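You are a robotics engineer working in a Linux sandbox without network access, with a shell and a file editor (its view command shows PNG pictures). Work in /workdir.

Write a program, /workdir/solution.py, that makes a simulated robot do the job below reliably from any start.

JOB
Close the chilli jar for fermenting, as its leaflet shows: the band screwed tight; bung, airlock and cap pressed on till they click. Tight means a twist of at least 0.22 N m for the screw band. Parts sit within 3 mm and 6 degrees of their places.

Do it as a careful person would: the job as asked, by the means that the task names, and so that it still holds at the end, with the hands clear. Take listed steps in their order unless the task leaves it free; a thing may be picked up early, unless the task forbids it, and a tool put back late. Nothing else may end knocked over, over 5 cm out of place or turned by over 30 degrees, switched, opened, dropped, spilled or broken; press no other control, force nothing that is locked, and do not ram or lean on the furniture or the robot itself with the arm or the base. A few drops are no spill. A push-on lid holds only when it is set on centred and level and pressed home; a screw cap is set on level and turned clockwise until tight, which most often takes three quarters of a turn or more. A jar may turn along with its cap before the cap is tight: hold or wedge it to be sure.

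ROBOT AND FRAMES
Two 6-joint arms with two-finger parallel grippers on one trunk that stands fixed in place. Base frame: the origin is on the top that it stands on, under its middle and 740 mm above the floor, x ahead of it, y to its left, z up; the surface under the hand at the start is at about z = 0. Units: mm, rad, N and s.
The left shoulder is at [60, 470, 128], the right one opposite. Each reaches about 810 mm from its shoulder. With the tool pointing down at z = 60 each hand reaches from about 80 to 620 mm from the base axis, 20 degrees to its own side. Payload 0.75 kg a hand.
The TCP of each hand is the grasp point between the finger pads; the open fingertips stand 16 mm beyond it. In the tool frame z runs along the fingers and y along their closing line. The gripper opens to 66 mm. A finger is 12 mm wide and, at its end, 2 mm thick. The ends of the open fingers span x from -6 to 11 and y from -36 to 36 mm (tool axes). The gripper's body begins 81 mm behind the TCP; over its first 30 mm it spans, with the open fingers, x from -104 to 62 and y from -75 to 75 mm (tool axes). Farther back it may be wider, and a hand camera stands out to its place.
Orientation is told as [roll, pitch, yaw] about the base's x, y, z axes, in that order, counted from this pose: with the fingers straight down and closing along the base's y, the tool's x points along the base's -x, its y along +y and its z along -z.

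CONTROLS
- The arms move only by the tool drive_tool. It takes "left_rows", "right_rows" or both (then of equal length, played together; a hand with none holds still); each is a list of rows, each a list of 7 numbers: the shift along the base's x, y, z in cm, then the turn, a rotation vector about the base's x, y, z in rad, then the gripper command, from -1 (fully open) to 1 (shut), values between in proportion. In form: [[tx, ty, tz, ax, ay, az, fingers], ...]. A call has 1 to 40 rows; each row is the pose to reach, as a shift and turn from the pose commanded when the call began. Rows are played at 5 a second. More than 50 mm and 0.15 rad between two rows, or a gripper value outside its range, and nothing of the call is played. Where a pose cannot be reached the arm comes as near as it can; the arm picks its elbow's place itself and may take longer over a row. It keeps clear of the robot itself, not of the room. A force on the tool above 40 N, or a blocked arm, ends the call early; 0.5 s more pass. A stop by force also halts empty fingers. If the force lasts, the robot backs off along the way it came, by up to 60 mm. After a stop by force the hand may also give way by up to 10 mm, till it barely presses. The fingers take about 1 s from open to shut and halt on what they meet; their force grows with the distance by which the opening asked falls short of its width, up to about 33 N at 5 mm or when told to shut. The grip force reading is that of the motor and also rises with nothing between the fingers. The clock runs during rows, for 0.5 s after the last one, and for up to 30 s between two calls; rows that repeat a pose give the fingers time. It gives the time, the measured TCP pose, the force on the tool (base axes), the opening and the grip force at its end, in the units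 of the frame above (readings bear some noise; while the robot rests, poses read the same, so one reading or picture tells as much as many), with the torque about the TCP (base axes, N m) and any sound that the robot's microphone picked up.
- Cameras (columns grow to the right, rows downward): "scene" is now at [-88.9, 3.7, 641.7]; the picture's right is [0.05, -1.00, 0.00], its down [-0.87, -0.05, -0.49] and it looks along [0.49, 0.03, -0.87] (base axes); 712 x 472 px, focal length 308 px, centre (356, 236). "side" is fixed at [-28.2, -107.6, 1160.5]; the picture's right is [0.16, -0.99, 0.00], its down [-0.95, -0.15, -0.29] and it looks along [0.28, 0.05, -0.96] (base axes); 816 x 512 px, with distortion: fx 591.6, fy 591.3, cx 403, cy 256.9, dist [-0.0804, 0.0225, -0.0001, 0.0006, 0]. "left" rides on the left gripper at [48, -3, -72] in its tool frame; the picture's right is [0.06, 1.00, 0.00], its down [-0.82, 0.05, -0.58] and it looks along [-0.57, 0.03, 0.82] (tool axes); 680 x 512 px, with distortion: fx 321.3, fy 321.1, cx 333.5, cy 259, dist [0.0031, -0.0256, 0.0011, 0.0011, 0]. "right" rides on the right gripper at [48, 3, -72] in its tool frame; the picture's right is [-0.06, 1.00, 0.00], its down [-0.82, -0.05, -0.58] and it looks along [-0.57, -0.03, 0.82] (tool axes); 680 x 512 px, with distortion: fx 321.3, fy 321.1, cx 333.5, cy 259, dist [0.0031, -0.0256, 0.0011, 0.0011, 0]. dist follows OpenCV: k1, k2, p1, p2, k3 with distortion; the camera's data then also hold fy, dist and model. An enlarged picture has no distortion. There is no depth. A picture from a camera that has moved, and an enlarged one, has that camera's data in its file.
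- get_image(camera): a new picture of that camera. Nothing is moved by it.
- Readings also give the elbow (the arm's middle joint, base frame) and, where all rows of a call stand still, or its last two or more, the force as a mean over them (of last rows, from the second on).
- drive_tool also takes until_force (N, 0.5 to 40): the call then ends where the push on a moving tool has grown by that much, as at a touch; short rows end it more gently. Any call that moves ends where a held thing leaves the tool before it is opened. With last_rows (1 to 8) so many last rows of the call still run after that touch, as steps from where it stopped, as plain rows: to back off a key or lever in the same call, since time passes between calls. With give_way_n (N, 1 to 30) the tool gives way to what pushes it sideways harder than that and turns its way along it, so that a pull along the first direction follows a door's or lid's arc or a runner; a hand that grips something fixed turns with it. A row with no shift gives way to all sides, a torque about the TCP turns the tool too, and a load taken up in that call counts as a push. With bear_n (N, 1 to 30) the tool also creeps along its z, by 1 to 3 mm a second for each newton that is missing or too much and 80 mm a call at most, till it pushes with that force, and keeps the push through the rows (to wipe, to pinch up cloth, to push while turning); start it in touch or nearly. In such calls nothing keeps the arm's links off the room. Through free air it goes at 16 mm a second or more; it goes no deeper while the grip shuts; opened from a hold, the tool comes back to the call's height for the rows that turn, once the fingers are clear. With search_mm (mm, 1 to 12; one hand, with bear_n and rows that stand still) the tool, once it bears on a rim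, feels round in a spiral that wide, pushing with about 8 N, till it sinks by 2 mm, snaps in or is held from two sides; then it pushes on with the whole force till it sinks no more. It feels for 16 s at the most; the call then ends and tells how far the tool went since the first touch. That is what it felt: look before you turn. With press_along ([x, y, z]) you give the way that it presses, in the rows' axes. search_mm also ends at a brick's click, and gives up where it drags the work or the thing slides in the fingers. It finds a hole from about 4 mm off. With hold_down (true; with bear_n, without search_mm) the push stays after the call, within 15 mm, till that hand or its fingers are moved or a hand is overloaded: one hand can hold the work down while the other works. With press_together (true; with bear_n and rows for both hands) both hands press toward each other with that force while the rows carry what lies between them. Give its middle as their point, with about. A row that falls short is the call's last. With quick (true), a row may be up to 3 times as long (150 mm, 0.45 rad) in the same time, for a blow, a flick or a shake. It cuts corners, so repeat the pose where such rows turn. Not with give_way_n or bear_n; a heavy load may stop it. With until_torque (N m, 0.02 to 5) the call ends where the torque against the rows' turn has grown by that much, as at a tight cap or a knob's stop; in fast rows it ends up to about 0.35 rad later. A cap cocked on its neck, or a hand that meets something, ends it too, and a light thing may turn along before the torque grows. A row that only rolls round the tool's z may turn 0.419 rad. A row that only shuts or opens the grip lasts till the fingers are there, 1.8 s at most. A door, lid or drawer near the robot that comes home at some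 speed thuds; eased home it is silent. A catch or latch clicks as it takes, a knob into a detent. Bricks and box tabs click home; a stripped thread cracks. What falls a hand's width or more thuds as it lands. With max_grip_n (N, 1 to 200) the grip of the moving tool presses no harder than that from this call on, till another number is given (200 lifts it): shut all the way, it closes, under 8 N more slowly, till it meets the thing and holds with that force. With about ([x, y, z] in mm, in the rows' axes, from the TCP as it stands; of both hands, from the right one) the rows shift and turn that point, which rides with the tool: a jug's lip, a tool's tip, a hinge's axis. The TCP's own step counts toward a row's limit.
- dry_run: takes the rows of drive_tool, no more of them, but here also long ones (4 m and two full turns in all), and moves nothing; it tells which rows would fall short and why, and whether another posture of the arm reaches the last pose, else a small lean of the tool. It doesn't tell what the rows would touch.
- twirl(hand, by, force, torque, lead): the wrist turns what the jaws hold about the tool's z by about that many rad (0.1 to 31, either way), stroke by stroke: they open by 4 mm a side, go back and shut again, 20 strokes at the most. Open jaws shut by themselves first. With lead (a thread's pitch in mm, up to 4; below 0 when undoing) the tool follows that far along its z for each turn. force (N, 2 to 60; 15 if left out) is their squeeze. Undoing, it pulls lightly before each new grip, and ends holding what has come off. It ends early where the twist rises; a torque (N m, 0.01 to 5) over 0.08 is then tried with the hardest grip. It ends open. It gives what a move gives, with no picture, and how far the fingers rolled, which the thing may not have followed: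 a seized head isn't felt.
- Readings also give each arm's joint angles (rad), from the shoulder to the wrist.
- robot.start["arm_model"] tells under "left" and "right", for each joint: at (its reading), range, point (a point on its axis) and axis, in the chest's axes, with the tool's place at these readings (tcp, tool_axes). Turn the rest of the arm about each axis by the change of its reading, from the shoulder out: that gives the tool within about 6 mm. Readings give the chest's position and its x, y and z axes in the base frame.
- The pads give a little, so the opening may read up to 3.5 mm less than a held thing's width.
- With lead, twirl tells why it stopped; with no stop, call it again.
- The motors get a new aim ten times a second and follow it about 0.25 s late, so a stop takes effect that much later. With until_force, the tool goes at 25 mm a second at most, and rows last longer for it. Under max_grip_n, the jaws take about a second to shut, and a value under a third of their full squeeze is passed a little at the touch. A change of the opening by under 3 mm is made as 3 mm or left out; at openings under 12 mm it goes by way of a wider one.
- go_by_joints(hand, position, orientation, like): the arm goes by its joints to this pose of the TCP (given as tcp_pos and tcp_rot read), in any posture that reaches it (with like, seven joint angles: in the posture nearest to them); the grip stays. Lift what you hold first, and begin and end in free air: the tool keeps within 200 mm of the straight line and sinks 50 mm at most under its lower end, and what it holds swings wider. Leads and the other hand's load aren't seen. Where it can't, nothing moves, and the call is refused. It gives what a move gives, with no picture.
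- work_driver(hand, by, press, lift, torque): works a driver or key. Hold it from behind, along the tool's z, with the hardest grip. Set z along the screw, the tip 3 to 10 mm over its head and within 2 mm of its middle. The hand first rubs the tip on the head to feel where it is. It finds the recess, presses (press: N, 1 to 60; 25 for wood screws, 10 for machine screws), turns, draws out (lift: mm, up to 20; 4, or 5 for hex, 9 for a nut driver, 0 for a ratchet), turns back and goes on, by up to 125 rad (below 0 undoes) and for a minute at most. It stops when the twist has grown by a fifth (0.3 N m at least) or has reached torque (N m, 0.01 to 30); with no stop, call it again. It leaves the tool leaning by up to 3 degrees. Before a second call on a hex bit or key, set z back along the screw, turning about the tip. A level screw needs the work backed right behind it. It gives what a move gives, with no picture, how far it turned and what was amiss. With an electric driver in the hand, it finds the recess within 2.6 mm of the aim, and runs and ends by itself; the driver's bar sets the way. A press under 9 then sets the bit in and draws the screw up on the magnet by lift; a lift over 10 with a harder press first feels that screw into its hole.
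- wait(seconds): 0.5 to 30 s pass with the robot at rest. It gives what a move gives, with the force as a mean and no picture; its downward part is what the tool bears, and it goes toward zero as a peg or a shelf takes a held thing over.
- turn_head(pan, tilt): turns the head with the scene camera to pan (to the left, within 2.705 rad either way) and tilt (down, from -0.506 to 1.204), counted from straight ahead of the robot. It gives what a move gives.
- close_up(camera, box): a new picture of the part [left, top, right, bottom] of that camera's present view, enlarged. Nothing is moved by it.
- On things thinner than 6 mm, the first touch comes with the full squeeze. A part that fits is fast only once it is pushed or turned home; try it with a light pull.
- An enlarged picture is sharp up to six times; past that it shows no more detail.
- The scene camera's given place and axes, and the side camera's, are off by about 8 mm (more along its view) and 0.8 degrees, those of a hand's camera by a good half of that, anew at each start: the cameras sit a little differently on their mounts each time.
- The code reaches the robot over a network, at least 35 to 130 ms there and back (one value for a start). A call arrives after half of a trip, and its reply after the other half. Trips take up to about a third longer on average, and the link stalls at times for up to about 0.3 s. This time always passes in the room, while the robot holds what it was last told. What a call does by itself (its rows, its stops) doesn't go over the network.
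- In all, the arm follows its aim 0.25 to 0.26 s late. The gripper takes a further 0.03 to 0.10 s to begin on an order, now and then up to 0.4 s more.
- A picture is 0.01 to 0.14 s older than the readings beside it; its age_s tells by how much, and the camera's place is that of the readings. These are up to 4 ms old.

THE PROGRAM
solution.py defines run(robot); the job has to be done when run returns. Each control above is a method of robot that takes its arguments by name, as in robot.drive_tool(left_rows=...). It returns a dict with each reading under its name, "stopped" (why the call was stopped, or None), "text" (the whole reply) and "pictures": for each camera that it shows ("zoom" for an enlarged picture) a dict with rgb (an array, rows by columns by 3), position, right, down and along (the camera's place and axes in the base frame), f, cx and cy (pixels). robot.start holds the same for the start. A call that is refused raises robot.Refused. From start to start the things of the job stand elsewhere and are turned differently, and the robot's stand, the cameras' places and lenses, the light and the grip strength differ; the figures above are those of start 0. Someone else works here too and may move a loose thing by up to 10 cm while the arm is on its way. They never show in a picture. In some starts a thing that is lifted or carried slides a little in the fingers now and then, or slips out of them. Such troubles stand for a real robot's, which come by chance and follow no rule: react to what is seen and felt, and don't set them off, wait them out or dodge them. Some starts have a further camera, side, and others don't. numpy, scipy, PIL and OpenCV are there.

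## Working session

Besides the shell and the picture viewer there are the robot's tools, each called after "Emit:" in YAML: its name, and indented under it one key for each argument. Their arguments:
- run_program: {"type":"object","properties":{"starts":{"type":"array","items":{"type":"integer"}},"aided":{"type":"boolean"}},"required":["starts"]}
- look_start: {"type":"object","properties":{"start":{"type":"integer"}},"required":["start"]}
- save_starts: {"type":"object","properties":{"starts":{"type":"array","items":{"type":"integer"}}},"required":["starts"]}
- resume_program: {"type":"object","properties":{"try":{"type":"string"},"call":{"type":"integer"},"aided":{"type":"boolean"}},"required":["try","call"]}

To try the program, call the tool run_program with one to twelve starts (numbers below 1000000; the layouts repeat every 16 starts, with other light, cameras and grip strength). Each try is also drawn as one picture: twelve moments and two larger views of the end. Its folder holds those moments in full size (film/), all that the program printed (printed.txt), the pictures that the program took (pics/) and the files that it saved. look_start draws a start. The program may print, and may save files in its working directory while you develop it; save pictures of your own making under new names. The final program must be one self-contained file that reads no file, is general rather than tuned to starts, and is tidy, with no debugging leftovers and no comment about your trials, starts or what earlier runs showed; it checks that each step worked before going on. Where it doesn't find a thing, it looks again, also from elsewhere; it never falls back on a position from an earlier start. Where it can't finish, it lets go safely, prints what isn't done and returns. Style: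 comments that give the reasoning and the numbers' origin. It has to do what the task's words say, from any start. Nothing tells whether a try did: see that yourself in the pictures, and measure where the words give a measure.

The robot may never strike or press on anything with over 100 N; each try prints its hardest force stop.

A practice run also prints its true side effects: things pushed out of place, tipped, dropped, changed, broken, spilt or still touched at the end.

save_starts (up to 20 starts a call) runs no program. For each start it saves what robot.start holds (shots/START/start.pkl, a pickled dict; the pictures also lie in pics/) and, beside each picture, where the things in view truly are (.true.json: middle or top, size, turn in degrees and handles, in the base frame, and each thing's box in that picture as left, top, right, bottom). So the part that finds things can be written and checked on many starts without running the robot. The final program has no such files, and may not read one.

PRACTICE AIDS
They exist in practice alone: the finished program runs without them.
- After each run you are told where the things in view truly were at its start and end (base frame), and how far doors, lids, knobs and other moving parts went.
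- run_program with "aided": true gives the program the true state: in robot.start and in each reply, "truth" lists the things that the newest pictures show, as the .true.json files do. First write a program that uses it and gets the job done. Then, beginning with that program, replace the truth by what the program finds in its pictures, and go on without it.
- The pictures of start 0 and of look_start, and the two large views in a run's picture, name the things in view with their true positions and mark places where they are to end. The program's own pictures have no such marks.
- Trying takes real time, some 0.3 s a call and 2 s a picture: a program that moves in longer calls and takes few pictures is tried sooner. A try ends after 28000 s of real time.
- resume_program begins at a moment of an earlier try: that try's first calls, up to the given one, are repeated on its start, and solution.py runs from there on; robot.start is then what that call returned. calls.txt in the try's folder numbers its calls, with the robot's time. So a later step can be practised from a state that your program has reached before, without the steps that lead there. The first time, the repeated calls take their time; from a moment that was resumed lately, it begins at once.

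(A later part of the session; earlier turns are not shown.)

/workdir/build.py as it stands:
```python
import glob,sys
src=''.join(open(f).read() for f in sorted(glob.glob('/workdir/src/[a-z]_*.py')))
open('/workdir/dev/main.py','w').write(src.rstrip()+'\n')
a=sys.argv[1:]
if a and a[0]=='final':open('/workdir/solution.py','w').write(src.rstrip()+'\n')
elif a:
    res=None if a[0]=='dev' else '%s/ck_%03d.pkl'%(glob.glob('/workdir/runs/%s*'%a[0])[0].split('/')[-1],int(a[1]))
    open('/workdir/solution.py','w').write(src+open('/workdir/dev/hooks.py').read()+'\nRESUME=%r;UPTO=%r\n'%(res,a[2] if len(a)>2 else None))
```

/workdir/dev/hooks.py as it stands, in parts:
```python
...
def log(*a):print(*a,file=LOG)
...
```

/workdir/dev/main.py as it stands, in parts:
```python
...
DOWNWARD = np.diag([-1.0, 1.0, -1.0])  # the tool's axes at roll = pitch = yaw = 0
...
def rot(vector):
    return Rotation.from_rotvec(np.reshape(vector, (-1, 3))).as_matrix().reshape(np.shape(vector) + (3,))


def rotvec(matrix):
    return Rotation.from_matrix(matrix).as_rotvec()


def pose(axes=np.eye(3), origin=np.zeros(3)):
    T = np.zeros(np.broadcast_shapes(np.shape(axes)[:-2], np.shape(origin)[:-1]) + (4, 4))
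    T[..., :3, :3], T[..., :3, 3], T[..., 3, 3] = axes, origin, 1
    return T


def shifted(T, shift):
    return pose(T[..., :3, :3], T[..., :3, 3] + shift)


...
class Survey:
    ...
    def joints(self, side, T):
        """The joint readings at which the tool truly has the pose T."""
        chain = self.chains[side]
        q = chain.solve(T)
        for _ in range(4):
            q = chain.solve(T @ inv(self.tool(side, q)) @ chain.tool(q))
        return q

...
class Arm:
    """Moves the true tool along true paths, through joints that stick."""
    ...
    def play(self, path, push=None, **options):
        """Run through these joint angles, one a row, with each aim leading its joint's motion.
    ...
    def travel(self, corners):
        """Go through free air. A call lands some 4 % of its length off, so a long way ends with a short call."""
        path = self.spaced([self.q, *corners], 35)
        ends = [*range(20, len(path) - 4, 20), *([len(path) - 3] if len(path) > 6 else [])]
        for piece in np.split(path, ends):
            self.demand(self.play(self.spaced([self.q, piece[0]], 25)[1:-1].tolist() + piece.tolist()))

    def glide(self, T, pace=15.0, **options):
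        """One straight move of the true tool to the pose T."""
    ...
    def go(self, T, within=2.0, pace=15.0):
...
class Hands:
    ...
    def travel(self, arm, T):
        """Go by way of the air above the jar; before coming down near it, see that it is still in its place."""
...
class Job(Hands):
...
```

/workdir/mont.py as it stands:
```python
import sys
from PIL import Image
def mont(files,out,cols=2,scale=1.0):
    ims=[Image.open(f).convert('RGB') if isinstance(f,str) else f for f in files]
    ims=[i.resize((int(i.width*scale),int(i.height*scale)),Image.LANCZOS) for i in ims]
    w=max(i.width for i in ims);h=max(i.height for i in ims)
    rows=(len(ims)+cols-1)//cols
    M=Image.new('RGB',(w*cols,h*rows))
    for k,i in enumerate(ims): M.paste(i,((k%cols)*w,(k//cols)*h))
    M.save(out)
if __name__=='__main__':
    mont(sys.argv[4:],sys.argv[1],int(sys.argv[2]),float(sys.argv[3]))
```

Emit:
run_program:
  starts: [48,49,50,51,53,55]

```text
start 48: the program ran to its end; ended at 742 s after 505 calls; force stops 0; side effects: none; picture: runs/030_start48/film.png
truly, at the start (base frame, mm): chilli jar middle [243.0, 145.0, 53.0], turned 110.0 degrees; stoneware weight middle [338.0, 231.0, 11.0], turned -140.0 degrees; rubber seal middle [140.0, 297.0, 18.0], turned 55.0 degrees; lid insert middle [382.0, 151.0, 9.0], turned -54.0 degrees; airlock float middle [292.0, -2.0, 18.0], turned -159.0 degrees; screw band middle [383.0, 362.0, 10.0], turned -52.0 degrees; rubber bung middle [447.0, -39.0, 9.0], turned 165.0 degrees; airlock middle [201.0, -90.0, 16.0], turned -40.0 degrees; airlock cap middle [203.0, 41.0, 7.0], turned -119.0 degrees; airlock holder middle [370.0, -15.0, 13.0], turned -90.0 degrees; seal rest middle [140.0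, 297.0, 8.0], turned 55.0 degrees; fermenting jar leaflet middle [613.0, 256.0, 133.0], turned -89.0 degrees; oak stave middle [377.0, -349.0, 49.0], turned -180.0 degrees; coffee tower leaflet middle [586.0, -200.0, 133.0], turned 90.0 degrees; oak stave middle [423.0, -349.0, 49.0], turned -180.0 degrees; wing nut middle [260.0, -355.0, 11.0], turned -180.0 degrees
truly, at the end (base frame, mm): chilli jar middle [243.0, 145.0, 53.0], turned 91.0 degrees; stoneware weight middle [245.0, 145.0, 91.0], turned 113.0 degrees; rubber seal middle [243.0, 145.0, 106.0], turned 27.0 degrees; lid insert middle [243.0, 145.0, 112.0], turned -73.0 degrees; airlock float middle [242.0, 145.0, 157.0], turned 110.0 degrees; screw band middle [243.0, 145.0, 105.0], turned -80.0 degrees; rubber bung middle [243.0, 145.0, 122.0], turned 110.0 degrees; airlock middle [243.0, 145.0, 148.0], turned 42.0 degrees; airlock cap middle [243.0, 145.0, 179.0], turned -94.0 degrees; oak stave middle [377.0, -425.0, 49.0], turned -180.0 degrees; oak stave middle [377.0, -387.0, 49.0], turned -180.0 degrees; oak stave middle [423.0, -425.0, 49.0], turned -180.0 degrees; oak stave middle [377.0, -349.0, 49.0], turned -180.0 degrees; oak stave middle [423.0, -387.0, 49.0], turned -180.0 degrees; top hoop middle [255.0, -470.0, 7.0], turned 90.0 degrees; oak stave middle [423.0, -349.0, 49.0], turned -180.0 degrees
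{'the seal has left the fingers': 1}

start 49: the program ran to its end; ended at 1242 s after 783 calls; force stops 0; side effects: none; picture: runs/030_start49/film.png
truly, at the start (base frame, mm): chilli jar middle [191.0, 40.0, 53.0], turned 118.0 degrees; stoneware weight middle [412.0, 370.0, 11.0], turned -41.0 degrees; rubber seal middle [282.0, 394.0, 18.0], turned 78.0 degrees; lid insert middle [314.0, 305.0, 9.0], turned -84.0 degrees; airlock float middle [217.0, 194.0, 18.0], turned -146.0 degrees; screw band middle [302.0, 211.0, 10.0], turned -152.0 degrees; rubber bung middle [261.0, 273.0, 9.0], turned -40.0 degrees; airlock middle [450.0, -103.0, 16.0], turned -16.0 degrees; airlock cap middle [104.0, -121.0, 7.0], turned 39.0 degrees; oak stave middle [377.0, -425.0, 49.0], turned 180.0 degrees; oak stave middle [377.0, -387.0, 49.0], turned 180.0 degrees; oak stave middle [423.0, -425.0, 49.0], turned 180.0 degrees; oak stave middle [377.0, -349.0, 49.0], turned 180.0 degrees; oak stave middle [423.0, -387.0, 49.0], turned 180.0 degrees; top hoop middle [255.0, -470.0, 7.0], turned 90.0 degrees; oak stave middle [423.0, -349.0, 49.0], turned 180.0 degrees
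truly, at the end (base frame, mm): chilli jar middle [186.0, 40.0, 53.0], turned 108.0 degrees; stoneware weight middle [184.0, 39.0, 91.0], turned 55.0 degrees; rubber seal middle [186.0, 40.0, 106.0], turned 4.0 degrees; lid insert middle [186.0, 40.0, 112.0], turned -168.0 degrees; airlock float middle [186.0, 38.0, 156.0], turned 153.0 degrees; screw band middle [186.0, 40.0, 105.0], turned 133.0 degrees; rubber bung middle [186.0, 40.0, 122.0], turned 106.0 degrees; airlock middle [186.0, 40.0, 148.0], turned -25.0 degrees; airlock cap middle [186.0, 40.0, 179.0], turned 83.0 degrees; oak stave middle [377.0, -425.0, 49.0], turned 180.0 degrees; oak stave middle [377.0, -387.0, 49.0], turned 180.0 degrees; oak stave middle [423.0, -425.0, 49.0], turned 180.0 degrees; oak stave middle [377.0, -349.0, 49.0], turned 180.0 degrees; oak stave middle [423.0, -387.0, 49.0], turned 180.0 degrees; top hoop middle [255.0, -470.0, 7.0], turned 90.0 degrees; oak stave middle [423.0, -349.0, 49.0], turned 180.0 degrees
{'the bung lies the other way round': 1, 'the jar is not where it was': 12, 'the airlock has met the rim': 1}

start 50: the program ran to its end; ended at 1062 s after 692 calls; force stops 0; side effects: none; picture: runs/030_start50/film.png
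truly, at the start (base frame, mm): chilli jar middle [246.0, 176.0, 53.0], turned -141.0 degrees; stoneware weight middle [362.0, 274.0, 11.0], turned 36.0 degrees; rubber seal middle [210.0, 343.0, 18.0], turned 98.0 degrees; lid insert middle [455.0, 103.0, 9.0], turned 126.0 degrees; airlock float middle [269.0, 91.0, 18.0], turned 94.0 degrees; screw band middle [339.0, 375.0, 10.0], turned -92.0 degrees; rubber bung middle [219.0, -53.0, 9.0], turned -27.0 degrees; airlock middle [201.0, 244.0, 16.0], turned 12.0 degrees; airlock cap middle [283.0, -137.0, 7.0], turned -107.0 degrees; airlock holder middle [370.0, -15.0, 13.0], turned -90.0 degrees; seal rest middle [210.0, 343.0, 8.0], turned 98.0 degrees; fermenting jar leaflet middle [609.0, 278.0, 133.0], turned -88.0 degrees; oak stave middle [377.0, -349.0, 49.0], turned 180.0 degrees; coffee tower leaflet middle [586.0, -200.0, 133.0], turned 90.0 degrees; oak stave middle [423.0, -349.0, 49.0], turned 180.0 degrees; wing nut middle [260.0, -355.0, 11.0], turned -180.0 degrees
truly, at the end (base frame, mm): chilli jar middle [253.0, 175.0, 53.0], turned -153.0 degrees; stoneware weight middle [254.0, 174.0, 91.0], turned 38.0 degrees; rubber seal middle [253.0, 175.0, 106.0], turned 47.0 degrees; lid insert middle [253.0, 174.0, 112.0], turned -101.0 degrees; airlock float middle [269.0, 91.0, 18.0], turned 94.0 degrees; screw band middle [253.0, 175.0, 105.0], turned -167.0 degrees; rubber bung middle [253.0, 174.0, 122.0], turned 15.0 degrees; airlock middle [255.0, 12.0, 16.0], turned 92.0 degrees; airlock cap middle [283.0, -137.0, 7.0], turned -107.0 degrees; oak stave middle [377.0, -425.0, 49.0], turned 180.0 degrees; oak stave middle [377.0, -387.0, 49.0], turned 180.0 degrees; oak stave middle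 [423.0, -425.0, 49.0], turned 180.0 degrees; oak stave middle [377.0, -349.0, 49.0], turned 180.0 degrees; oak stave middle [423.0, -387.0, 49.0], turned 180.0 degrees; top hoop middle [255.0, -470.0, 7.0], turned 90.0 degrees; oak stave middle [423.0, -349.0, 49.0], turned 180.0 degrees
Not done: airlock, float, cap (the airlock has swung in the fingers).
{'the seal is not in its seat': 1, 'the jar is not where it was': 9, 'the airlock is not where it was': 1, 'the airlock is not seen in the fingers': 1, 'the airlock has met the rim': 3, 'the airlock has swung in the fingers': 1}

start 51: the program ran to its end; ended at 824 s after 555 calls; force stops 0; side effects: none; picture: runs/030_start51/film.png
truly, at the start (base frame, mm): chilli jar middle [139.0, 13.0, 53.0], turned -37.0 degrees; stoneware weight middle [346.0, 130.0, 11.0], turned 85.0 degrees; rubber seal middle [263.0, 368.0, 18.0], turned 75.0 degrees; lid insert middle [80.0, 149.0, 9.0], turned 92.0 degrees; airlock float middle [215.0, 270.0, 18.0], turned -121.0 degrees; screw band middle [327.0, 228.0, 10.0], turned -92.0 degrees; rubber bung middle [284.0, 205.0, 9.0], turned 38.0 degrees; airlock middle [203.0, -61.0, 16.0], turned 124.0 degrees; airlock cap middle [461.0, 216.0, 7.0], turned -3.0 degrees; oak stave middle [377.0, -425.0, 49.0], turned 180.0 degrees; oak stave middle [377.0, -387.0, 49.0], turned 180.0 degrees; oak stave middle [423.0, -425.0, 49.0], turned 180.0 degrees; oak stave middle [377.0, -349.0, 49.0], turned 180.0 degrees; seal rest middle [263.0, 368.0, 8.0], turned 75.0 degrees; oak stave middle [423.0, -387.0, 49.0], turned 180.0 degrees; top hoop middle [255.0, -470.0, 7.0], turned 90.0 degrees
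truly, at the end (base frame, mm): chilli jar middle [137.0, 16.0, 53.0], turned -50.0 degrees; stoneware weight middle [136.0, 16.0, 91.0], turned 56.0 degrees; rubber seal middle [137.0, 16.0, 106.0], turned 4.0 degrees; lid insert middle [137.0, 15.0, 112.0], turned -10.0 degrees; airlock float middle [137.0, 17.0, 156.0], turned -149.0 degrees; screw band middle [137.0, 16.0, 105.0], turned 129.0 degrees; rubber bung middle [137.0, 15.0, 122.0], turned 4.0 degrees; airlock middle [137.0, 15.0, 148.0], turned -2.0 degrees; airlock cap middle [137.0, 15.0, 179.0], turned -162.0 degrees; oak stave middle [377.0, -425.0, 49.0], turned 180.0 degrees; oak stave middle [377.0, -387.0, 49.0], turned 180.0 degrees; oak stave middle [423.0, -425.0, 49.0], turned 180.0 degrees; oak stave middle [377.0, -349.0, 49.0], turned 180.0 degrees; oak stave middle [423.0, -387.0, 49.0], turned 180.0 degrees; top hoop middle [255.0, -470.0, 7.0], turned 90.0 degrees; oak stave middle [423.0, -349.0, 49.0], turned 180.0 degrees
{'the band has met the rim': 1, 'the airlock has met the rim': 2, 'the right arm was stopped: row 1 steps farther than a row can; nothing moved': 2}

start 53: the program ran to its end; ended at 965 s after 642 calls; force stops 0; side effects: none; picture: runs/030_start53/film.png
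truly, at the start (base frame, mm): chilli jar middle [35.0, 105.0, 53.0], turned -85.0 degrees; stoneware weight middle [353.0, 254.0, 11.0], turned -81.0 degrees; rubber seal middle [122.0, 291.0, 18.0], turned 92.0 degrees; lid insert middle [293.0, 39.0, 9.0], turned -108.0 degrees; airlock float middle [205.0, 23.0, 18.0], turned -81.0 degrees; screw band middle [427.0, 379.0, 10.0], turned 59.0 degrees; rubber bung middle [196.0, -124.0, 9.0], turned -57.0 degrees; airlock middle [433.0, 212.0, 16.0], turned -173.0 degrees; airlock cap middle [217.0, 88.0, 7.0], turned 91.0 degrees; oak stave middle [377.0, -425.0, 49.0], turned 180.0 degrees; oak stave middle [377.0, -387.0, 49.0], turned 180.0 degrees; oak stave middle [423.0, -425.0, 49.0], turned 180.0 degrees; oak stave middle [377.0, -349.0, 49.0], turned 180.0 degrees; oak stave middle [423.0, -387.0, 49.0], turned 180.0 degrees; top hoop middle [255.0, -470.0, 7.0], turned 90.0 degrees; oak stave middle [423.0, -349.0, 49.0], turned 180.0 degrees
truly, at the end (base frame, mm): chilli jar middle [35.0, 105.0, 53.0], turned -86.0 degrees; stoneware weight middle [36.0, 105.0, 91.0], turned 35.0 degrees; rubber seal middle [35.0, 104.0, 107.0], turned 122.0 degrees; lid insert middle [293.0, 39.0, 9.0], turned -108.0 degrees; airlock float middle [205.0, 23.0, 18.0], turned -81.0 degrees; screw band middle [427.0, 379.0, 10.0], turned 59.0 degrees; rubber bung middle [196.0, -124.0, 9.0], turned -57.0 degrees; airlock middle [433.0, 212.0, 16.0], turned -173.0 degrees; airlock cap middle [217.0, 88.0, 7.0], turned 91.0 degrees; oak stave middle [377.0, -425.0, 49.0], turned 180.0 degrees; oak stave middle [377.0, -387.0, 49.0], turned 180.0 degrees; oak stave middle [423.0, -425.0, 49.0], turned 180.0 degrees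; oak stave middle [377.0, -349.0, 49.0], turned 180.0 degrees; oak stave middle [423.0, -387.0, 49.0], turned 180.0 degrees; top hoop middle [255.0, -470.0, 7.0], turned 90.0 degrees; oak stave middle [423.0, -349.0, 49.0], turned 180.0 degrees
Not done: seal, insert, band, bung, airlock, float, cap (the seal is nowhere to be seen).
{'the seal is not in its seat': 1, 'the seal is nowhere to be seen': 11}

start 55: the program ran to its end; ended at 981 s after 667 calls; force stops 0; side effects: none; picture: runs/030_start55/film.png
truly, at the start (base frame, mm): chilli jar middle [239.0, -95.0, 53.0], turned -125.0 degrees; stoneware weight middle [393.0, 186.0, 11.0], turned -52.0 degrees; rubber seal middle [271.0, 403.0, 18.0], turned 99.0 degrees; lid insert middle [392.0, 363.0, 9.0], turned -146.0 degrees; airlock float middle [335.0, 154.0, 18.0], turned -134.0 degrees; screw band middle [258.0, 71.0, 10.0], turned -124.0 degrees; rubber bung middle [263.0, 155.0, 9.0], turned -128.0 degrees; airlock middle [166.0, 107.0, 16.0], turned 173.0 degrees; airlock cap middle [138.0, -10.0, 7.0], turned 57.0 degrees; airlock holder middle [370.0, -15.0, 13.0], turned -90.0 degrees; seal rest middle [271.0, 403.0, 8.0], turned 99.0 degrees; coffee tower leaflet middle [586.0, -200.0, 133.0], turned 90.0 degrees; oak stave middle [377.0, -349.0, 49.0], turned 180.0 degrees; oak stave middle [423.0, -349.0, 49.0], turned 180.0 degrees; fermenting jar leaflet middle [645.0, 286.0, 133.0], turned -85.0 degrees; oak stave middle [377.0, -387.0, 49.0], turned 180.0 degrees
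truly, at the end (base frame, mm): chilli jar middle [238.0, -97.0, 53.0], turned -125.0 degrees; stoneware weight middle [237.0, -97.0, 91.0], turned -130.0 degrees; rubber seal middle [190.0, 181.0, 2.0], turned 34.0 degrees; lid insert middle [392.0, 363.0, 9.0], turned -146.0 degrees; airlock float middle [335.0, 154.0, 18.0], turned -134.0 degrees; screw band middle [258.0, 71.0, 10.0], turned -124.0 degrees; rubber bung middle [263.0, 155.0, 9.0], turned -128.0 degrees; airlock middle [166.0, 107.0, 16.0], turned 173.0 degrees; airlock cap middle [138.0, -10.0, 7.0], turned 57.0 degrees; oak stave middle [377.0, -425.0, 49.0], turned 180.0 degrees; oak stave middle [377.0, -387.0, 49.0], turned 180.0 degrees; oak stave middle [423.0, -425.0, 49.0], turned 180.0 degrees; oak stave middle [377.0, -349.0, 49.0], turned 180.0 degrees; oak stave middle [423.0, -387.0, 49.0], turned 180.0 degrees; top hoop middle [255.0, -470.0, 7.0], turned 90.0 degrees; oak stave middle [423.0, -349.0, 49.0], turned 180.0 degrees
Not done: seal, insert, band, bung, airlock, float, cap (forty steps did not bring it home).
{'the seal has left the fingers': 2, 'forty steps did not bring it home': 1}
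```

```bash
cd /workdir; cat > dev/lg.sh <<'EOF'
#!/bin/bash
# usage: lg.sh RUN_startS  (summary lines of the log, with call numbers)
f=$(ls -d /workdir/runs/$1*|head -1)/log.txt
awk '/^  #/{n=$1} /^  v/{n=$1} !/^  v|^  #|CHECKPOINT/{print n,$0}' $f | sed -E 's/([0-9]\.[0-9]{2})[0-9]+/\1/g; s/ +/ /g; s/ cpu [0-9]+//' | cut -c1-150
EOF
cat > dev/tr.sh <<'EOF'
#!/bin/bash
# usage: tr.sh RUN_startS N [before] [after]: raw log around the Nth trouble
f=$(ls -d /workdir/runs/$1*|head -1)/log.txt
l=$(grep -n "^TROUBLE" $f | sed -n "$2p" | cut -d: -f1)
sed -n "$((l-${3:-10})),$((l+${4:-0}))p" $f | grep -v CHECKPOINT | sed -E 's/([0-9]\.[0-9]{2})[0-9]+/\1/g; s/ +/ /g' | cut -c1-170
EOF
chmod +x dev/*.sh; cat dev/mv.py; dev/lg.sh 030_start48 | sed -n 10,200p | grep -v "HOLD.*True\|AIM" | cut -c1-110
```

```text
import sys,glob
sys.path.insert(0,'/workdir');from mont import mont
run=glob.glob(f'/workdir/runs/{sys.argv[1]}*')[0];cols=int(sys.argv[2]);sc=float(sys.argv[3])
fs=[f'{run}/v/{int(n):03d}.jpg' for n in sys.argv[4:]] or sorted(glob.glob(run+'/v/*.jpg'))
mont(fs,'/workdir/tmp/a.png',cols,sc)
v50 STEP weight t 89.6
v50 PICK weight left cost 1.7 lean 0 at [334. 229. 0.] [0. 0. 1.] q [ 0.72 0.22 1.98 -0.02 0.92 1.27]
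#68 LOWER [-0.8 1.1 -0.4]
#70 STEP weight t 122.2
#70 SETON weight q [ 1.07 0.12 1.81 -0.02 1.18 0.05]
#90 LOWER [ 1.2 -0.6 0.2]
#93 STEP weight t 155.8
v96 CHECK weight [1.9 0.29 0.19] 0.06 0 0.73
v96 STEP seal t 158.6
v96 PICK seal left cost 6.0 lean 0 at [135. 296. 16.] [0. 0. 1.] q [ 1.04 -0.3 2.59 -0.02 0.83 0.02]
#109 LOWER [ 0.3 0.5 -0.4]
#111 STEP seal t 178.3
#111 SETON seal q [ 1.01 0.11 1.79 -0.02 1.22 -0.01]
#112 TROUBLE the seal has left the fingers
#113 STEP seal t 182.1
#113 FIND seal [203.69 195.4 0. ]
v116 FOUND seal [291. 263. 0.] [0. 0. 1.] 0.0
v116 PICK seal left cost 3.0 lean 0 at [291. 263. 0.] [0. 0. 1.] q [ 0.66 0.12 2.19 -0.02 0.81 -0.1 ]
#132 LOWER [-0.9 -0.1 -0.2]
#134 STEP seal t 211.1
#134 SETON seal q [ 1.02 0.07 1.84 -0.02 1.21 0.52]
#147 LOWER [-0.1 0.4 0.4]
#150 STEP seal t 230.4
v154 CHECK seal [-0.23 0.21 1.75] 2.70 0 0.73
v154 STEP insert t 235.8
v154 PICK insert left cost 1.6 lean 0 at [379. 152. -0.] [0. 0. 1.] q [ 0.8 0.47 1.59 -0.02 1.05 -0.74]
#171 LOWER [-1.1 -0.2 -1.3]
#173 STEP insert t 258.7
#173 SETON insert q [ 1.08 0.11 1.77 -0.02 1.25 -0.47]
#189 LOWER [ 0.2 -0.1 1.4]
#192 STEP insert t 282.3
v195 CHECK insert [ 0.04 0.02 -0.02] 0.27 0 0.74
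v195 STEP band t 284.9
v195 PICK band left cost 1.5 lean 0 at [379. 363. -0.] [0. 0. 1.] q [ 0.34 0.16 2.1 -0.02 0.85 -0.95]
#215 LOWER [ 0.4 0.3 -0.8]
#217 STEP band t 310.6
#217 SETON band q [ 1.08 0.11 1.81 -0.02 1.2 -0.47]
#232 LOWER [-0.3 0.5 5.2]
#240 STEP band t 358.7
v246 CHECK band [-0.06 0.1 0.9 ] 0.21 1.10 0.85
#253 LOWER [-0. -1. 2.8]
#255 twist 0.25 0.13 1.43 1.02
#256 twist 0.5 0.16 1.26 1.07
#257 twist 0.75 0.19 1.07 1.03
#258 twist 1.0 0.17 0.99 0.97
#259 twist 1.25 0.15 0.79 0.94
#260 twist 1.5 0.14 0.60 0.96
#261 twist 1.75 0.09 0.40 0.86
#262 twist 2.0 0.16 0.21 0.66
#263 twist 2.25 0.17 0.01 0.72
#264 twist 2.5 0.12 -0.19 0.71
#265 twist 2.75 0.17 -0.29 0.78
#266 twist 3.0 0.2 -0.39 0.84
#267 twist 3.25 0.19 -0.60 1.00
#268 twist 3.5 0.18 -0.41 1.02
#269 twist 3.75 0.23 -0.53 1.03
#270 twist 4.0 0.51 -0.64 0.90
#271 twist 4.12 0.4 -0.63 1.38
#273 STEP band t 419.0
v277 CHECK band [ 0.02 -0.13 -0.37] 0.14 0 0.85
v277 STEP bung t 423.4
v277 PICK bung left cost 6.0 lean 30 at [446. -38. -0.] [0. 0. 1.] q [ 1.05 0.87 0.95 -0.46 0.95 1. ]
#300 LOWER [ 1.3 0.3 -1.7]
#303 STEP bung t 455.2
#303 SETON bung q [ 1.08 -0.22 2.2 -0.04 0.62 0.08]
#317 LOWER [ 1.4 -2.6 3.5]
#320 STEP bung t 480.5
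v324 CHECK bung [ 0.6 -1.41 6.36] 2.92 3.48 0.48
#331 LOWER [-1.3 -0.3 1.9]
#332 press 8 0.87
#333 press 12 0.79
#334 press 16 0.69
#335 press 20 0.59
#337 STEP bung t 509.3
v340 CHECK bung [ 0.02 -0.15 -0.18] 0.36 0 0.75
v340 STEP airlock t 512.1
v340 PICK airlock left cost 5.3 lean 60 at [ 225. -115. 16.] [-0.77 0.63 0. ] q [ 1.48 0.64 1.39 -0.54 0.77 1.
#354 LOWER [ 0.1 -1.3 0.5]
#357 STEP airlock t 533.5
#357 SETON airlock q [0.58 0.17 1.94 0.99 1.46 1.04]
#375 LOWER [ 0. -0.1 1.1]
#378 STEP airlock t 565.1
v383 CHECK airlock [-0.07 -0.19 1.82] 0.22 1.06 0.71
#389 LOWER [-0.1 -0.1 1.9]
#390 press 8 0.66
#391 press 12 -0.31
#393 STEP airlock t 591.2
v396 CHECK airlock [-0.02 -0.06 0.92] 0.20 0 0.76
v396 STEP float t 593.9
v396 PICK float left cost 1.8 lean 0 at [291. -3. 0.] [0. 0. 1.] q [ 1.13 0.69 1.13 -0.02 1.3 1.15]
#410 LOWER [ 0.3 -2. 0.1]
#412 STEP float t 615.4
#412 SETON float q [ 1.08 0.06 1.64 -0.02 1.42 -0.46]
#434 LOWER [-0.4 -0.4 0.5]
#437 STEP float t 653.1
v440 CHECK float [-1.77 -0.05 2.62] 0.32 0 0.89
v440 STEP cap t 655.7
v440 PICK cap left cost 2.6 lean 10 at [202. 40. 0.] [0. 0. 1.] q [ 1.29 0.6 1.4 -0.07 1.29 -0.24]
#462 LOWER [ 1.4 -2.1 1.4]
#464 STEP cap t 684.1
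#464 SETON cap q [ 1.08 0.18 1.46 -0.02 1.65 0.05]
#484 LOWER [-0.6 0.5 2.3]
#487 STEP cap t 714.9
v491 CHECK cap [ 0.01 -0.04 2.18] 0.22 2.25 0.89
#497 LOWER [-0.3 -0.2 1.8]
#498 press 8 -0.46
#500 STEP cap t 734.3
v503 CHECK cap [ 0.01 -0. 0.02] 0.21 0 0.88
#505 END 742.3
```

```bash
cd /workdir && dev/lg.sh 030_start55 | sed -n 10,200p | grep -v "HOLD.*True\|AIM" | cut -c1-130 | sed -n 7,40p; echo; dev/lg.sh 030_start53 | grep -m1 -A14 "STEP seal"; echo;  dev/lg.sh 030_start50 | grep -m1 -A24 "STEP seal"
```

```text
#91 STEP weight t 150.4
#91 PICK weight right cost 1.8 lean 0 at [188. 34. 0.] [0. 0. 1.] q [-1.33 0.69 1.19 -0.03 1.24 0.03]
#110 LOWER [-0.7 -0.4 -1.7]
#113 STEP weight t 183.7
#113 SETON weight q [-1.12 0.25 1.64 -0.03 1.23 -0.02]
#128 LOWER [-0.5 -0.5 0.5]
#131 STEP weight t 209.3
v134 CHECK weight [-0.06 -0.02 0.11] 0.23 0 0.53
v134 STEP seal t 212.1
v134 PICK seal left cost 6.0 lean 0 at [277. 401. 16.] [0. 0. 1.] q [ 0.21 -0.17 2.48 -0.01 0.86 -0.07]
#147 LOWER [-0.8 0.4 -0.7]
#149 STEP seal t 236.3
#149 PUTDOWN seal [194. 176. 0.] [0. 0. 1.]
#157 LOWER [0.7 0.7 0.5]
#160 STEP seal t 253.8
#160 PICK seal left cost 2.9 lean 0 at [194. 176. 0.] [0. 0. 1.] q [ 1.07 0.14 2.16 -0.01 0.87 0.01]
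#171 LOWER [0.2 0.5 0.2]
#173 STEP seal t 272.8
#173 PUTDOWN seal [194. 176. 0.] [0. 0. 1.]
#182 LOWER [0.3 0.2 0.5]
#185 STEP seal t 290.0
#185 PICK seal left cost 2.9 lean 0 at [194. 176. 0.] [0. 0. 1.] q [ 1.07 0.14 2.16 -0.01 0.87 0.01]
#195 LOWER [-0.3 -0.1 -0. ]
#197 STEP seal t 310.0
#197 PUTDOWN seal [194. 176. 0.] [0. 0. 1.]
#198 TROUBLE the seal has left the fingers
#200 STEP seal t 315.1
#200 FIND seal [195.81 174.32 0. ]
v203 FOUND seal [165. 160. 0.] [0. 0. 1.] 0.0
v203 PICK seal left cost 2.9 lean 0 at [165. 160. 0.] [0. 0. 1.] q [ 1.17 0.15 2.15 -0.01 0.88 0.11]
#223 LOWER [-0.2 -1.9 -0.3]
#225 STEP seal t 350.6
#225 PUTDOWN seal [194. 176. 0.] [0. 0. 1.]
#233 LOWER [-0.6 0.1 -0.3]

v84 STEP seal t 148.3
v84 PICK seal left cost 6.0 lean 0 at [126. 290. 16.] [0. 0. 1.] q [ 1.08 -0.31 2.61 -0. 0.86 0.05]
#98 LOWER [0.3 0.1 0.3]
#100 STEP seal t 170.5
#100 SETON seal q [ 1.59 0.01 1.93 -0. 1.23 1.08]
v103 HOLD seal True d [-0.6 0.2 -0.4] tilt 0.5 w 3.2
v103 AIM [ 35.9 104.9 106.3] mark [ 35.8 105. -0. ]
v105 HOLD seal True d [0.1 0. 0. ] tilt 0.3 w 3.2
v105 AIM [ 36.8 105. 106. ] mark [ 35.9 104.9 -0. ]
#113 LOWER [-0.5 -0.3 1.8]
#116 STEP seal t 190.8
v122 TROUBLE the seal is not in its seat
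#123 STEP seal t 200.4
#123 FIND seal [ 35.88 104.89 -0. ]
v170 TROUBLE the seal is nowhere to be seen

v94 STEP seal t 156.4
v94 PICK seal left cost 6.0 lean 0 at [211. 342. 16.] [0. 0. 1.] q [ 0.58 -0.28 2.58 0. 0.84 0.04]
#111 LOWER [ 0.9 1. -0.3]
#113 STEP seal t 179.7
#113 SETON seal q [ 0.93 0.04 1.88 0. 1.22 -0.12]
v116 HOLD seal True d [-0.4 0.2 -1.6] tilt 0.1 w 3.2
v116 AIM [246.5 175.3 106.7] mark [246.8 175.3 0. ]
v118 HOLD seal True d [-0. -0. 0.] tilt 0.1 w 3.5
v118 AIM [247.4 175.3 106.4] mark [246.8 175.3 0.1]
#131 LOWER [ 0.3 -1.2 2.8]
#134 STEP seal t 205.0
v137 CHECK seal [ 2.65 -2.03 2.24] 4.87 0 0.91
v137 TROUBLE the seal is not in its seat
#138 STEP seal t 210.0
#138 PICK seal left cost 0.9 lean 0 at [249. 173. 106.] [ 0.06 -0.06 1. ] q [ 0.94 0.14 1.75 0.02 1.33 -0.65]
#154 LOWER [-0.1 1.1 0.4]
#156 STEP seal t 233.4
#156 SETON seal q [ 0.95 0.08 1.84 0. 1.23 -0.63]
v158 HOLD seal True d [-0.5 0.3 -1.5] tilt 3.5 w 3.2
v158 AIM [250.5 174.1 106.9] mark [246.8 175. -0. ]
v160 HOLD seal True d [ 0. 0. -0.1] tilt 0.2 w 3.2
v160 AIM [251.3 174.5 106.6] mark [246.9 175. -0. ]
#165 LOWER [ 0.2 -0.2 3.7]
#168 STEP seal t 248.5
v172 CHECK seal [-0.02 0.04 0.19] 2.77 0 0.91
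```

```bash
cd /workdir && python3 - <<'EOF'
import sys;sys.path.insert(0,'.')
from mont import mont
mont([f'runs/030_start{a}/v/{b:03d}.jpg' for a,b in((53,105),(53,122),(50,118),(50,137),(50,160),(48,154))],'tmp/a.png',3,.75)
EOF
grep "v122" runs/030_start53/log.txt | cut -c1-120; grep -A16 -m1 "v118 jar" runs/030_start50/log.txt | grep "^  #" | cut -c1-130
```

```text
  v122 jar sup 0.40 sh 0.98 at [ 36.1 106.8   0.8] ax [-0.1 -1.3 57.3] d [-0.2  2.1  0.7]
  v122 jar like 0.67
  v122 seal sup 0.58 sh 1.00 at [ 35.8 104.  104.8] ax [-0.2 -1.2 57.3] d [-0.5 -0.2  0.8]
  v122 seal like 0.08
  #119 t186 l n2 [  1.58   1.67 -16.59]  p [268.9, 186.9, 130.2] F [0.6, -1.7, 3.6] T [0.06, 0.09, 0.02] w 3.5 8.4
  #120 t187 l n2 [ 2.94 -4.87  3.44]  p [270.8, 186.1, 128.7] F [-4.7, 5.5, -1.9] T [0.1, 0.08, 0.0] w 3.5 8.4
  #121 t188 l n2 [-5.78  1.93  2.33]  p [268.5, 185.1, 129.2] F [5.8, -7.2, 1.6] T [0.04, 0.12, 0.09] w 3.5 8.6
  #122 t189 l n2 [ 5.71 -0.23 -1.61]  p [271.1, 187.4, 129.4] F [-5.6, 5.6, -2.4] T [-0.04, -0.13, 0.04] w 3.5 8.9
  #123 t190 l n2 [-5.73 -0.38  1.67]  p [271.0, 185.0, 129.0] F [5.7, -7.4, 1.4] T [0.11, 0.02, -0.02] w 3.5 8.0
  #124 t191 l n2 [-1.09  0.87 -9.75]  p [268.5, 185.5, 124.2] F [2.4, -2.3, 1.9] T [0.02, 0.1, -0.06] w 3.5 8.4
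  #125 t192 l n2 [ 5.55 -0.64  5.41]  p [269.3, 187.6, 125.6] F [-5.9, 5.7, -2.5] T [-0.06, -0.11, 0.06] w 3.5 8.5
  #126 t193 l n2 [-1.49 -4.35 -0.23]  p [269.5, 183.9, 125.8] F [-4.7, 5.7, -1.1] T [0.08, 0.1, 0.1] w 3.5 8.8
  #127 t194 l n2 [-0.33  8.4   0.54]  p [269.9, 186.9, 125.2] F [4.6, -7.4, -1.0] T [-0.08, -0.04, 0.09] w 3.5 8.7
  #128 t195 l n2 [ 0.01 -6.42 -1.59]  p [269.3, 186.2, 125.1] F [-4.1, 5.7, -1.5] T [-0.03, 0.0, -0.1] w 3.5 8.2
  #129 t197 l n6 [-1.29  2.59 -8.5 ]  p [269.7, 184.8, 122.6] F [1.7, -1.7, 7.5] T [0.1, 0.2, 0.06] w 3.5 8.3
  #130 t198 l n6 [ 2.27  1.68 -1.28]  p [269.8, 184.8, 122.6] F [-3.8, 1.1, 10.5] T [0.17, 0.21, 0.1] w 3.5 8.8
  #131 t200 l n6 [-0.6  -0.45  0.41]  p [270.1, 184.8, 122.6] F [-0.1, -0.4, 11.5] T [0.19, 0.27, 0.01] w 3.5 9.0
```

View /workdir/tmp/a.png

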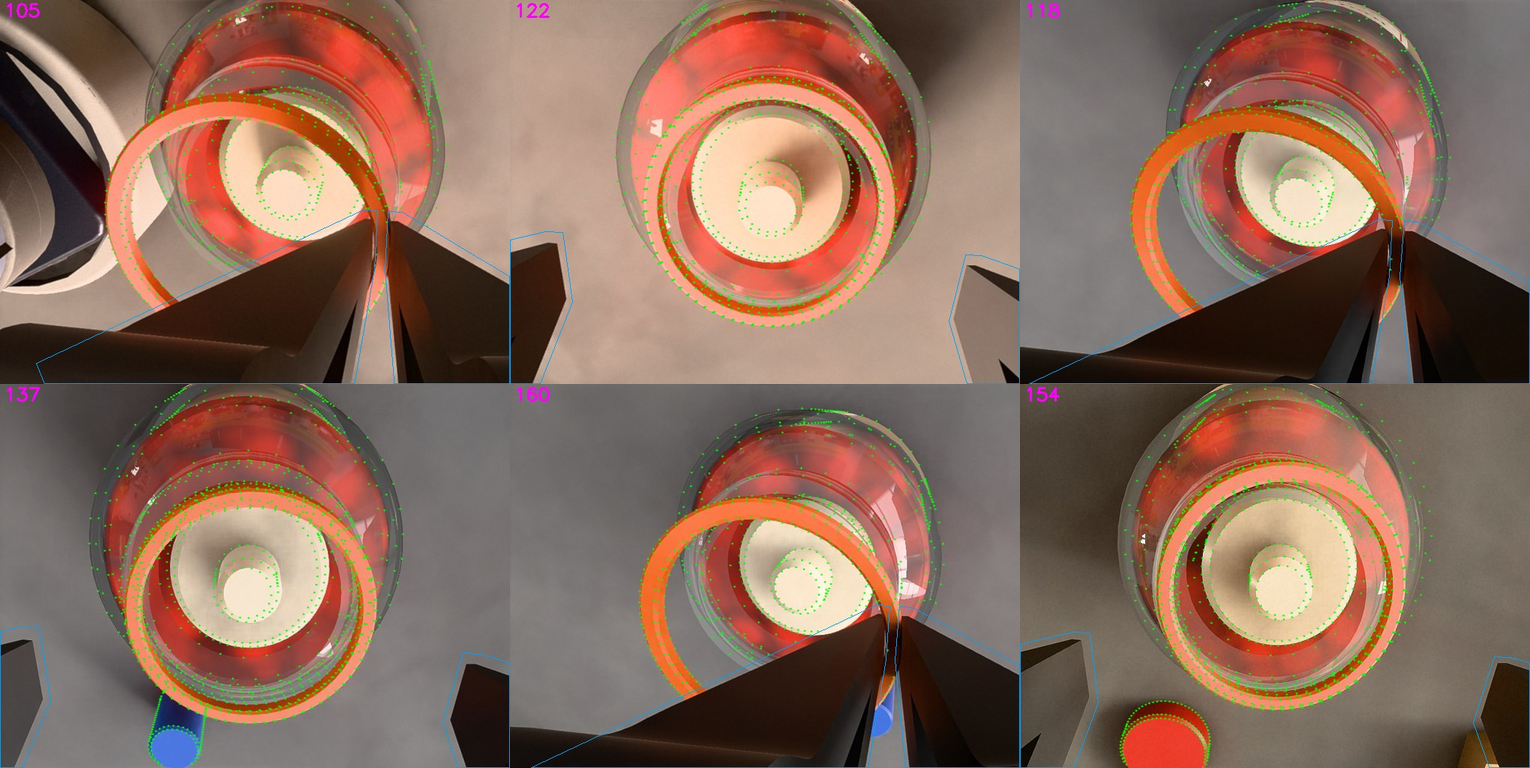

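```bash
cd /workdir && sed -n 120,123p runs/030_start50/calls.txt | cut -c1-300; for s in 48 49 50 51 53 55; do echo $s $(grep "^LOWER" runs/030_start$s/log.txt | tr -d '[]' | awk '{s+=$2*$2+$3*$3;n++} END{print n, sqrt(s/n)}'); done; dev/lg.sh 030_start51 | grep -B4 -A1 TROUBLE | cut -c1-120
```

```text
120 187.4 s drive_tool
121 188.3 s drive_tool
122 189.3 s drive_tool
123 190.3 s drive_tool
48 21 1.26114
49 31 0.863974
50 27 1.08508
51 23 1.09127
53 4 1.41156
55 42 1.01793
v189 AIM [142.5 12.8 112. ] mark [143. 12.1 -0. ]
v191 HOLD band True d [ 0. -0. -0.] tilt 0.0 w 58.2
v191 AIM [142.5 12.3 112. ] mark [143.1 12.2 -0. ]
#201 LOWER [ 0.7 -1.6 13.4]
#201 TROUBLE the band has met the rim
#203 STEP band t 305.2
--
v362 AIM [140.5 12.4 128.9] mark [141.3 13.8 -0. ]
v364 HOLD airlock True d [ 0.1 0. -0.1] tilt 0.0 w 30.8
v364 AIM [140.5 12.1 128.6] mark [141.3 13.8 -0. ]
#373 LOWER [ 0.2 0.4 15.9]
#373 TROUBLE the airlock has met the rim
#375 STEP airlock t 570.9
--
v378 AIM [140.7 12.4 128.3] mark [141.3 13.8 -0. ]
v381 HOLD airlock True d [ 0. 0.1 -0. ] tilt 0.1 w 30.8
v381 AIM [141.1 13. 129.3] mark [141.2 14.1 0.1]
#390 LOWER [ 0.2 0.6 16.8]
#390 TROUBLE the airlock has met the rim
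#392 STEP airlock t 591.7
--
v398 HOLD airlock True d [ 0.1 0.2 -0.1] tilt 0.1 w 30.8
v398 AIM [140.7 12.2 129.5] mark [141. 14. 0.]
#409 LOWER [ 1. -0.1 2.4]
#412 STEP airlock t 619.2
#414 TROUBLE the right arm was stopped: row 1 steps farther than a row can; nothing moved
#414 STEP airlock t 621.9
#416 TROUBLE the right arm was stopped: row 1 steps farther than a row can; nothing moved
#416 STEP airlock t 624.1
```

```bash
cd /workdir && cat > dev/x10.py <<'EOF'

def run(robot):
    job=Job(robot);rng=np.random.default_rng(1);rec=[]
    for arm,p in zip(job.arms,([250,170,290],[200,-100,290])):
        T0=pose(rot(Z*(-1 if arm.side=='left' else 1))@DOWNWARD,p)
        arm.travel([job.survey.joints(arm.side,T0)]);T0=shifted(T0,-Z*120);arm.go(T0,3)
        for trial in range(5):
            for n,s in((1,1),(1,.65),(5,1),(5,.65)):
                arm.STICTION=Arm.STICTION*s
                T=shifted(T0,np.r_[rng.uniform(-2,2,2),0])
                arm.glide(shifted(T0,Z*12))
                for k in range(4):
                    here=arm.tool;q0=arm.q.copy();l0=arm.lead.copy()
                    shift,turn=T[:3,3]-here[:3,3],rotvec(T[:3,:3]@here[:3,:3].T);share=np.arange(1,n+1)[:,None]/n
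                    path=job.survey.joints(arm.side,pose(rot(share*turn)@here[:3,:3],here[:3,3]+share*shift))
                    arm.play(path)
                    rec.append(dict(side=arm.side,n=n,s=s,k=k,q0=q0,l0=l0,want=path[-1],q1=arm.q.copy(),err=(arm.tool-T)[:3,3]))
        arm.go(shifted(T0,Z*120),5);arm.travel([job.survey.joints(arm.side,pose(DOWNWARD,arm.chain.shoulder+[240,0,190]))])
    import pickle;pickle.dump(rec,open('rec.pkl','wb'))
EOF
python3 build.py; cat dev/main.py dev/x10.py > solution.py
```

```text
(no output)
```

Emit:
run_program:
  starts: [50,51,53]

```text
start 50: the program ran to its end; ended at 282 s after 214 calls; force stops 0; side effects: none; picture: runs/031_start50/film.png
truly, at the start (base frame, mm): chilli jar middle [246.0, 176.0, 53.0], turned -141.0 degrees; stoneware weight middle [362.0, 274.0, 11.0], turned 36.0 degrees; rubber seal middle [210.0, 343.0, 18.0], turned 98.0 degrees; lid insert middle [455.0, 103.0, 9.0], turned 126.0 degrees; airlock float middle [269.0, 91.0, 18.0], turned 94.0 degrees; screw band middle [339.0, 375.0, 10.0], turned -92.0 degrees; rubber bung middle [219.0, -53.0, 9.0], turned -27.0 degrees; airlock middle [201.0, 244.0, 16.0], turned 12.0 degrees; airlock cap middle [283.0, -137.0, 7.0], turned -107.0 degrees; airlock holder middle [370.0, -15.0, 13.0], turned -90.0 degrees; seal rest middle [210.0, 343.0, 8.0], turned 98.0 degrees; fermenting jar leaflet middle [609.0, 278.0, 133.0], turned -88.0 degrees; oak stave middle [377.0, -349.0, 49.0], turned 180.0 degrees; coffee tower leaflet middle [586.0, -200.0, 133.0], turned 90.0 degrees; oak stave middle [423.0, -349.0, 49.0], turned 180.0 degrees; wing nut middle [260.0, -355.0, 11.0], turned -180.0 degrees
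truly, at the end (base frame, mm): chilli jar middle [246.0, 176.0, 53.0], turned -141.0 degrees; stoneware weight middle [362.0, 274.0, 11.0], turned 36.0 degrees; rubber seal middle [210.0, 343.0, 18.0], turned 98.0 degrees; lid insert middle [455.0, 103.0, 9.0], turned 126.0 degrees; airlock float middle [269.0, 91.0, 18.0], turned 94.0 degrees; screw band middle [339.0, 375.0, 10.0], turned -92.0 degrees; rubber bung middle [219.0, -53.0, 9.0], turned -27.0 degrees; airlock middle [201.0, 244.0, 16.0], turned 12.0 degrees; airlock cap middle [283.0, -137.0, 7.0], turned -107.0 degrees; oak stave middle [377.0, -425.0, 49.0], turned 180.0 degrees; oak stave middle [377.0, -387.0, 49.0], turned 180.0 degrees; oak stave middle [423.0, -425.0, 49.0], turned 180.0 degrees; oak stave middle [377.0, -349.0, 49.0], turned 180.0 degrees; oak stave middle [423.0, -387.0, 49.0], turned 180.0 degrees; top hoop middle [255.0, -470.0, 7.0], turned 90.0 degrees; oak stave middle [423.0, -349.0, 49.0], turned 180.0 degrees

start 51: the program ran to its end; ended at 287 s after 214 calls; force stops 0; side effects: none; picture: runs/031_start51/film.png
truly, at the start (base frame, mm): chilli jar middle [139.0, 13.0, 53.0], turned -37.0 degrees; stoneware weight middle [346.0, 130.0, 11.0], turned 85.0 degrees; rubber seal middle [263.0, 368.0, 18.0], turned 75.0 degrees; lid insert middle [80.0, 149.0, 9.0], turned 92.0 degrees; airlock float middle [215.0, 270.0, 18.0], turned -121.0 degrees; screw band middle [327.0, 228.0, 10.0], turned -92.0 degrees; rubber bung middle [284.0, 205.0, 9.0], turned 38.0 degrees; airlock middle [203.0, -61.0, 16.0], turned 124.0 degrees; airlock cap middle [461.0, 216.0, 7.0], turned -3.0 degrees; oak stave middle [377.0, -425.0, 49.0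], turned 180.0 degrees; oak stave middle [377.0, -387.0, 49.0], turned 180.0 degrees; oak stave middle [423.0, -425.0, 49.0], turned 180.0 degrees; oak stave middle [377.0, -349.0, 49.0], turned 180.0 degrees; seal rest middle [263.0, 368.0, 8.0], turned 75.0 degrees; oak stave middle [423.0, -387.0, 49.0], turned 180.0 degrees; top hoop middle [255.0, -470.0, 7.0], turned 90.0 degrees
truly, at the end (base frame, mm): chilli jar middle [139.0, 13.0, 53.0], turned -37.0 degrees; stoneware weight middle [346.0, 130.0, 11.0], turned 85.0 degrees; rubber seal middle [263.0, 368.0, 18.0], turned 75.0 degrees; lid insert middle [80.0, 149.0, 9.0], turned 92.0 degrees; airlock float middle [215.0, 270.0, 18.0], turned -121.0 degrees; screw band middle [327.0, 228.0, 10.0], turned -92.0 degrees; rubber bung middle [284.0, 205.0, 9.0], turned 38.0 degrees; airlock middle [203.0, -61.0, 16.0], turned 124.0 degrees; airlock cap middle [461.0, 216.0, 7.0], turned -3.0 degrees; oak stave middle [377.0, -425.0, 49.0], turned 180.0 degrees; oak stave middle [377.0, -387.0, 49.0], turned 180.0 degrees; oak stave middle [423.0, -425.0, 49.0], turned 180.0 degrees; oak stave middle [377.0, -349.0, 49.0], turned 180.0 degrees; oak stave middle [423.0, -387.0, 49.0], turned 180.0 degrees; top hoop middle [255.0, -470.0, 7.0], turned 90.0 degrees; oak stave middle [423.0, -349.0, 49.0], turned 180.0 degrees

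start 53: the program ran to its end; ended at 288 s after 214 calls; force stops 0; side effects: none; picture: runs/031_start53/film.png
truly, at the start (base frame, mm): chilli jar middle [35.0, 105.0, 53.0], turned -85.0 degrees; stoneware weight middle [353.0, 254.0, 11.0], turned -81.0 degrees; rubber seal middle [122.0, 291.0, 18.0], turned 92.0 degrees; lid insert middle [293.0, 39.0, 9.0], turned -108.0 degrees; airlock float middle [205.0, 23.0, 18.0], turned -81.0 degrees; screw band middle [427.0, 379.0, 10.0], turned 59.0 degrees; rubber bung middle [196.0, -124.0, 9.0], turned -57.0 degrees; airlock middle [433.0, 212.0, 16.0], turned -173.0 degrees; airlock cap middle [217.0, 88.0, 7.0], turned 91.0 degrees; oak stave middle [377.0, -425.0, 49.0], turned 180.0 degrees; oak stave middle [377.0, -387.0, 49.0], turned 180.0 degrees; oak stave middle [423.0, -425.0, 49.0], turned 180.0 degrees; oak stave middle [377.0, -349.0, 49.0], turned 180.0 degrees; oak stave middle [423.0, -387.0, 49.0], turned 180.0 degrees; top hoop middle [255.0, -470.0, 7.0], turned 90.0 degrees; oak stave middle [423.0, -349.0, 49.0], turned 180.0 degrees
truly, at the end (base frame, mm): chilli jar middle [35.0, 105.0, 53.0], turned -85.0 degrees; stoneware weight middle [353.0, 254.0, 11.0], turned -81.0 degrees; rubber seal middle [122.0, 291.0, 18.0], turned 92.0 degrees; lid insert middle [293.0, 39.0, 9.0], turned -108.0 degrees; airlock float middle [205.0, 23.0, 18.0], turned -81.0 degrees; screw band middle [427.0, 379.0, 10.0], turned 59.0 degrees; rubber bung middle [196.0, -124.0, 9.0], turned -57.0 degrees; airlock middle [433.0, 212.0, 16.0], turned -173.0 degrees; airlock cap middle [217.0, 88.0, 7.0], turned 91.0 degrees; oak stave middle [377.0, -425.0, 49.0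], turned 180.0 degrees; oak stave middle [377.0, -387.0, 49.0], turned 180.0 degrees; oak stave middle [423.0, -425.0, 49.0], turned 180.0 degrees; oak stave middle [377.0, -349.0, 49.0], turned 180.0 degrees; oak stave middle [423.0, -387.0, 49.0], turned 180.0 degrees; top hoop middle [255.0, -470.0, 7.0], turned 90.0 degrees; oak stave middle [423.0, -349.0, 49.0], turned 180.0 degrees
```

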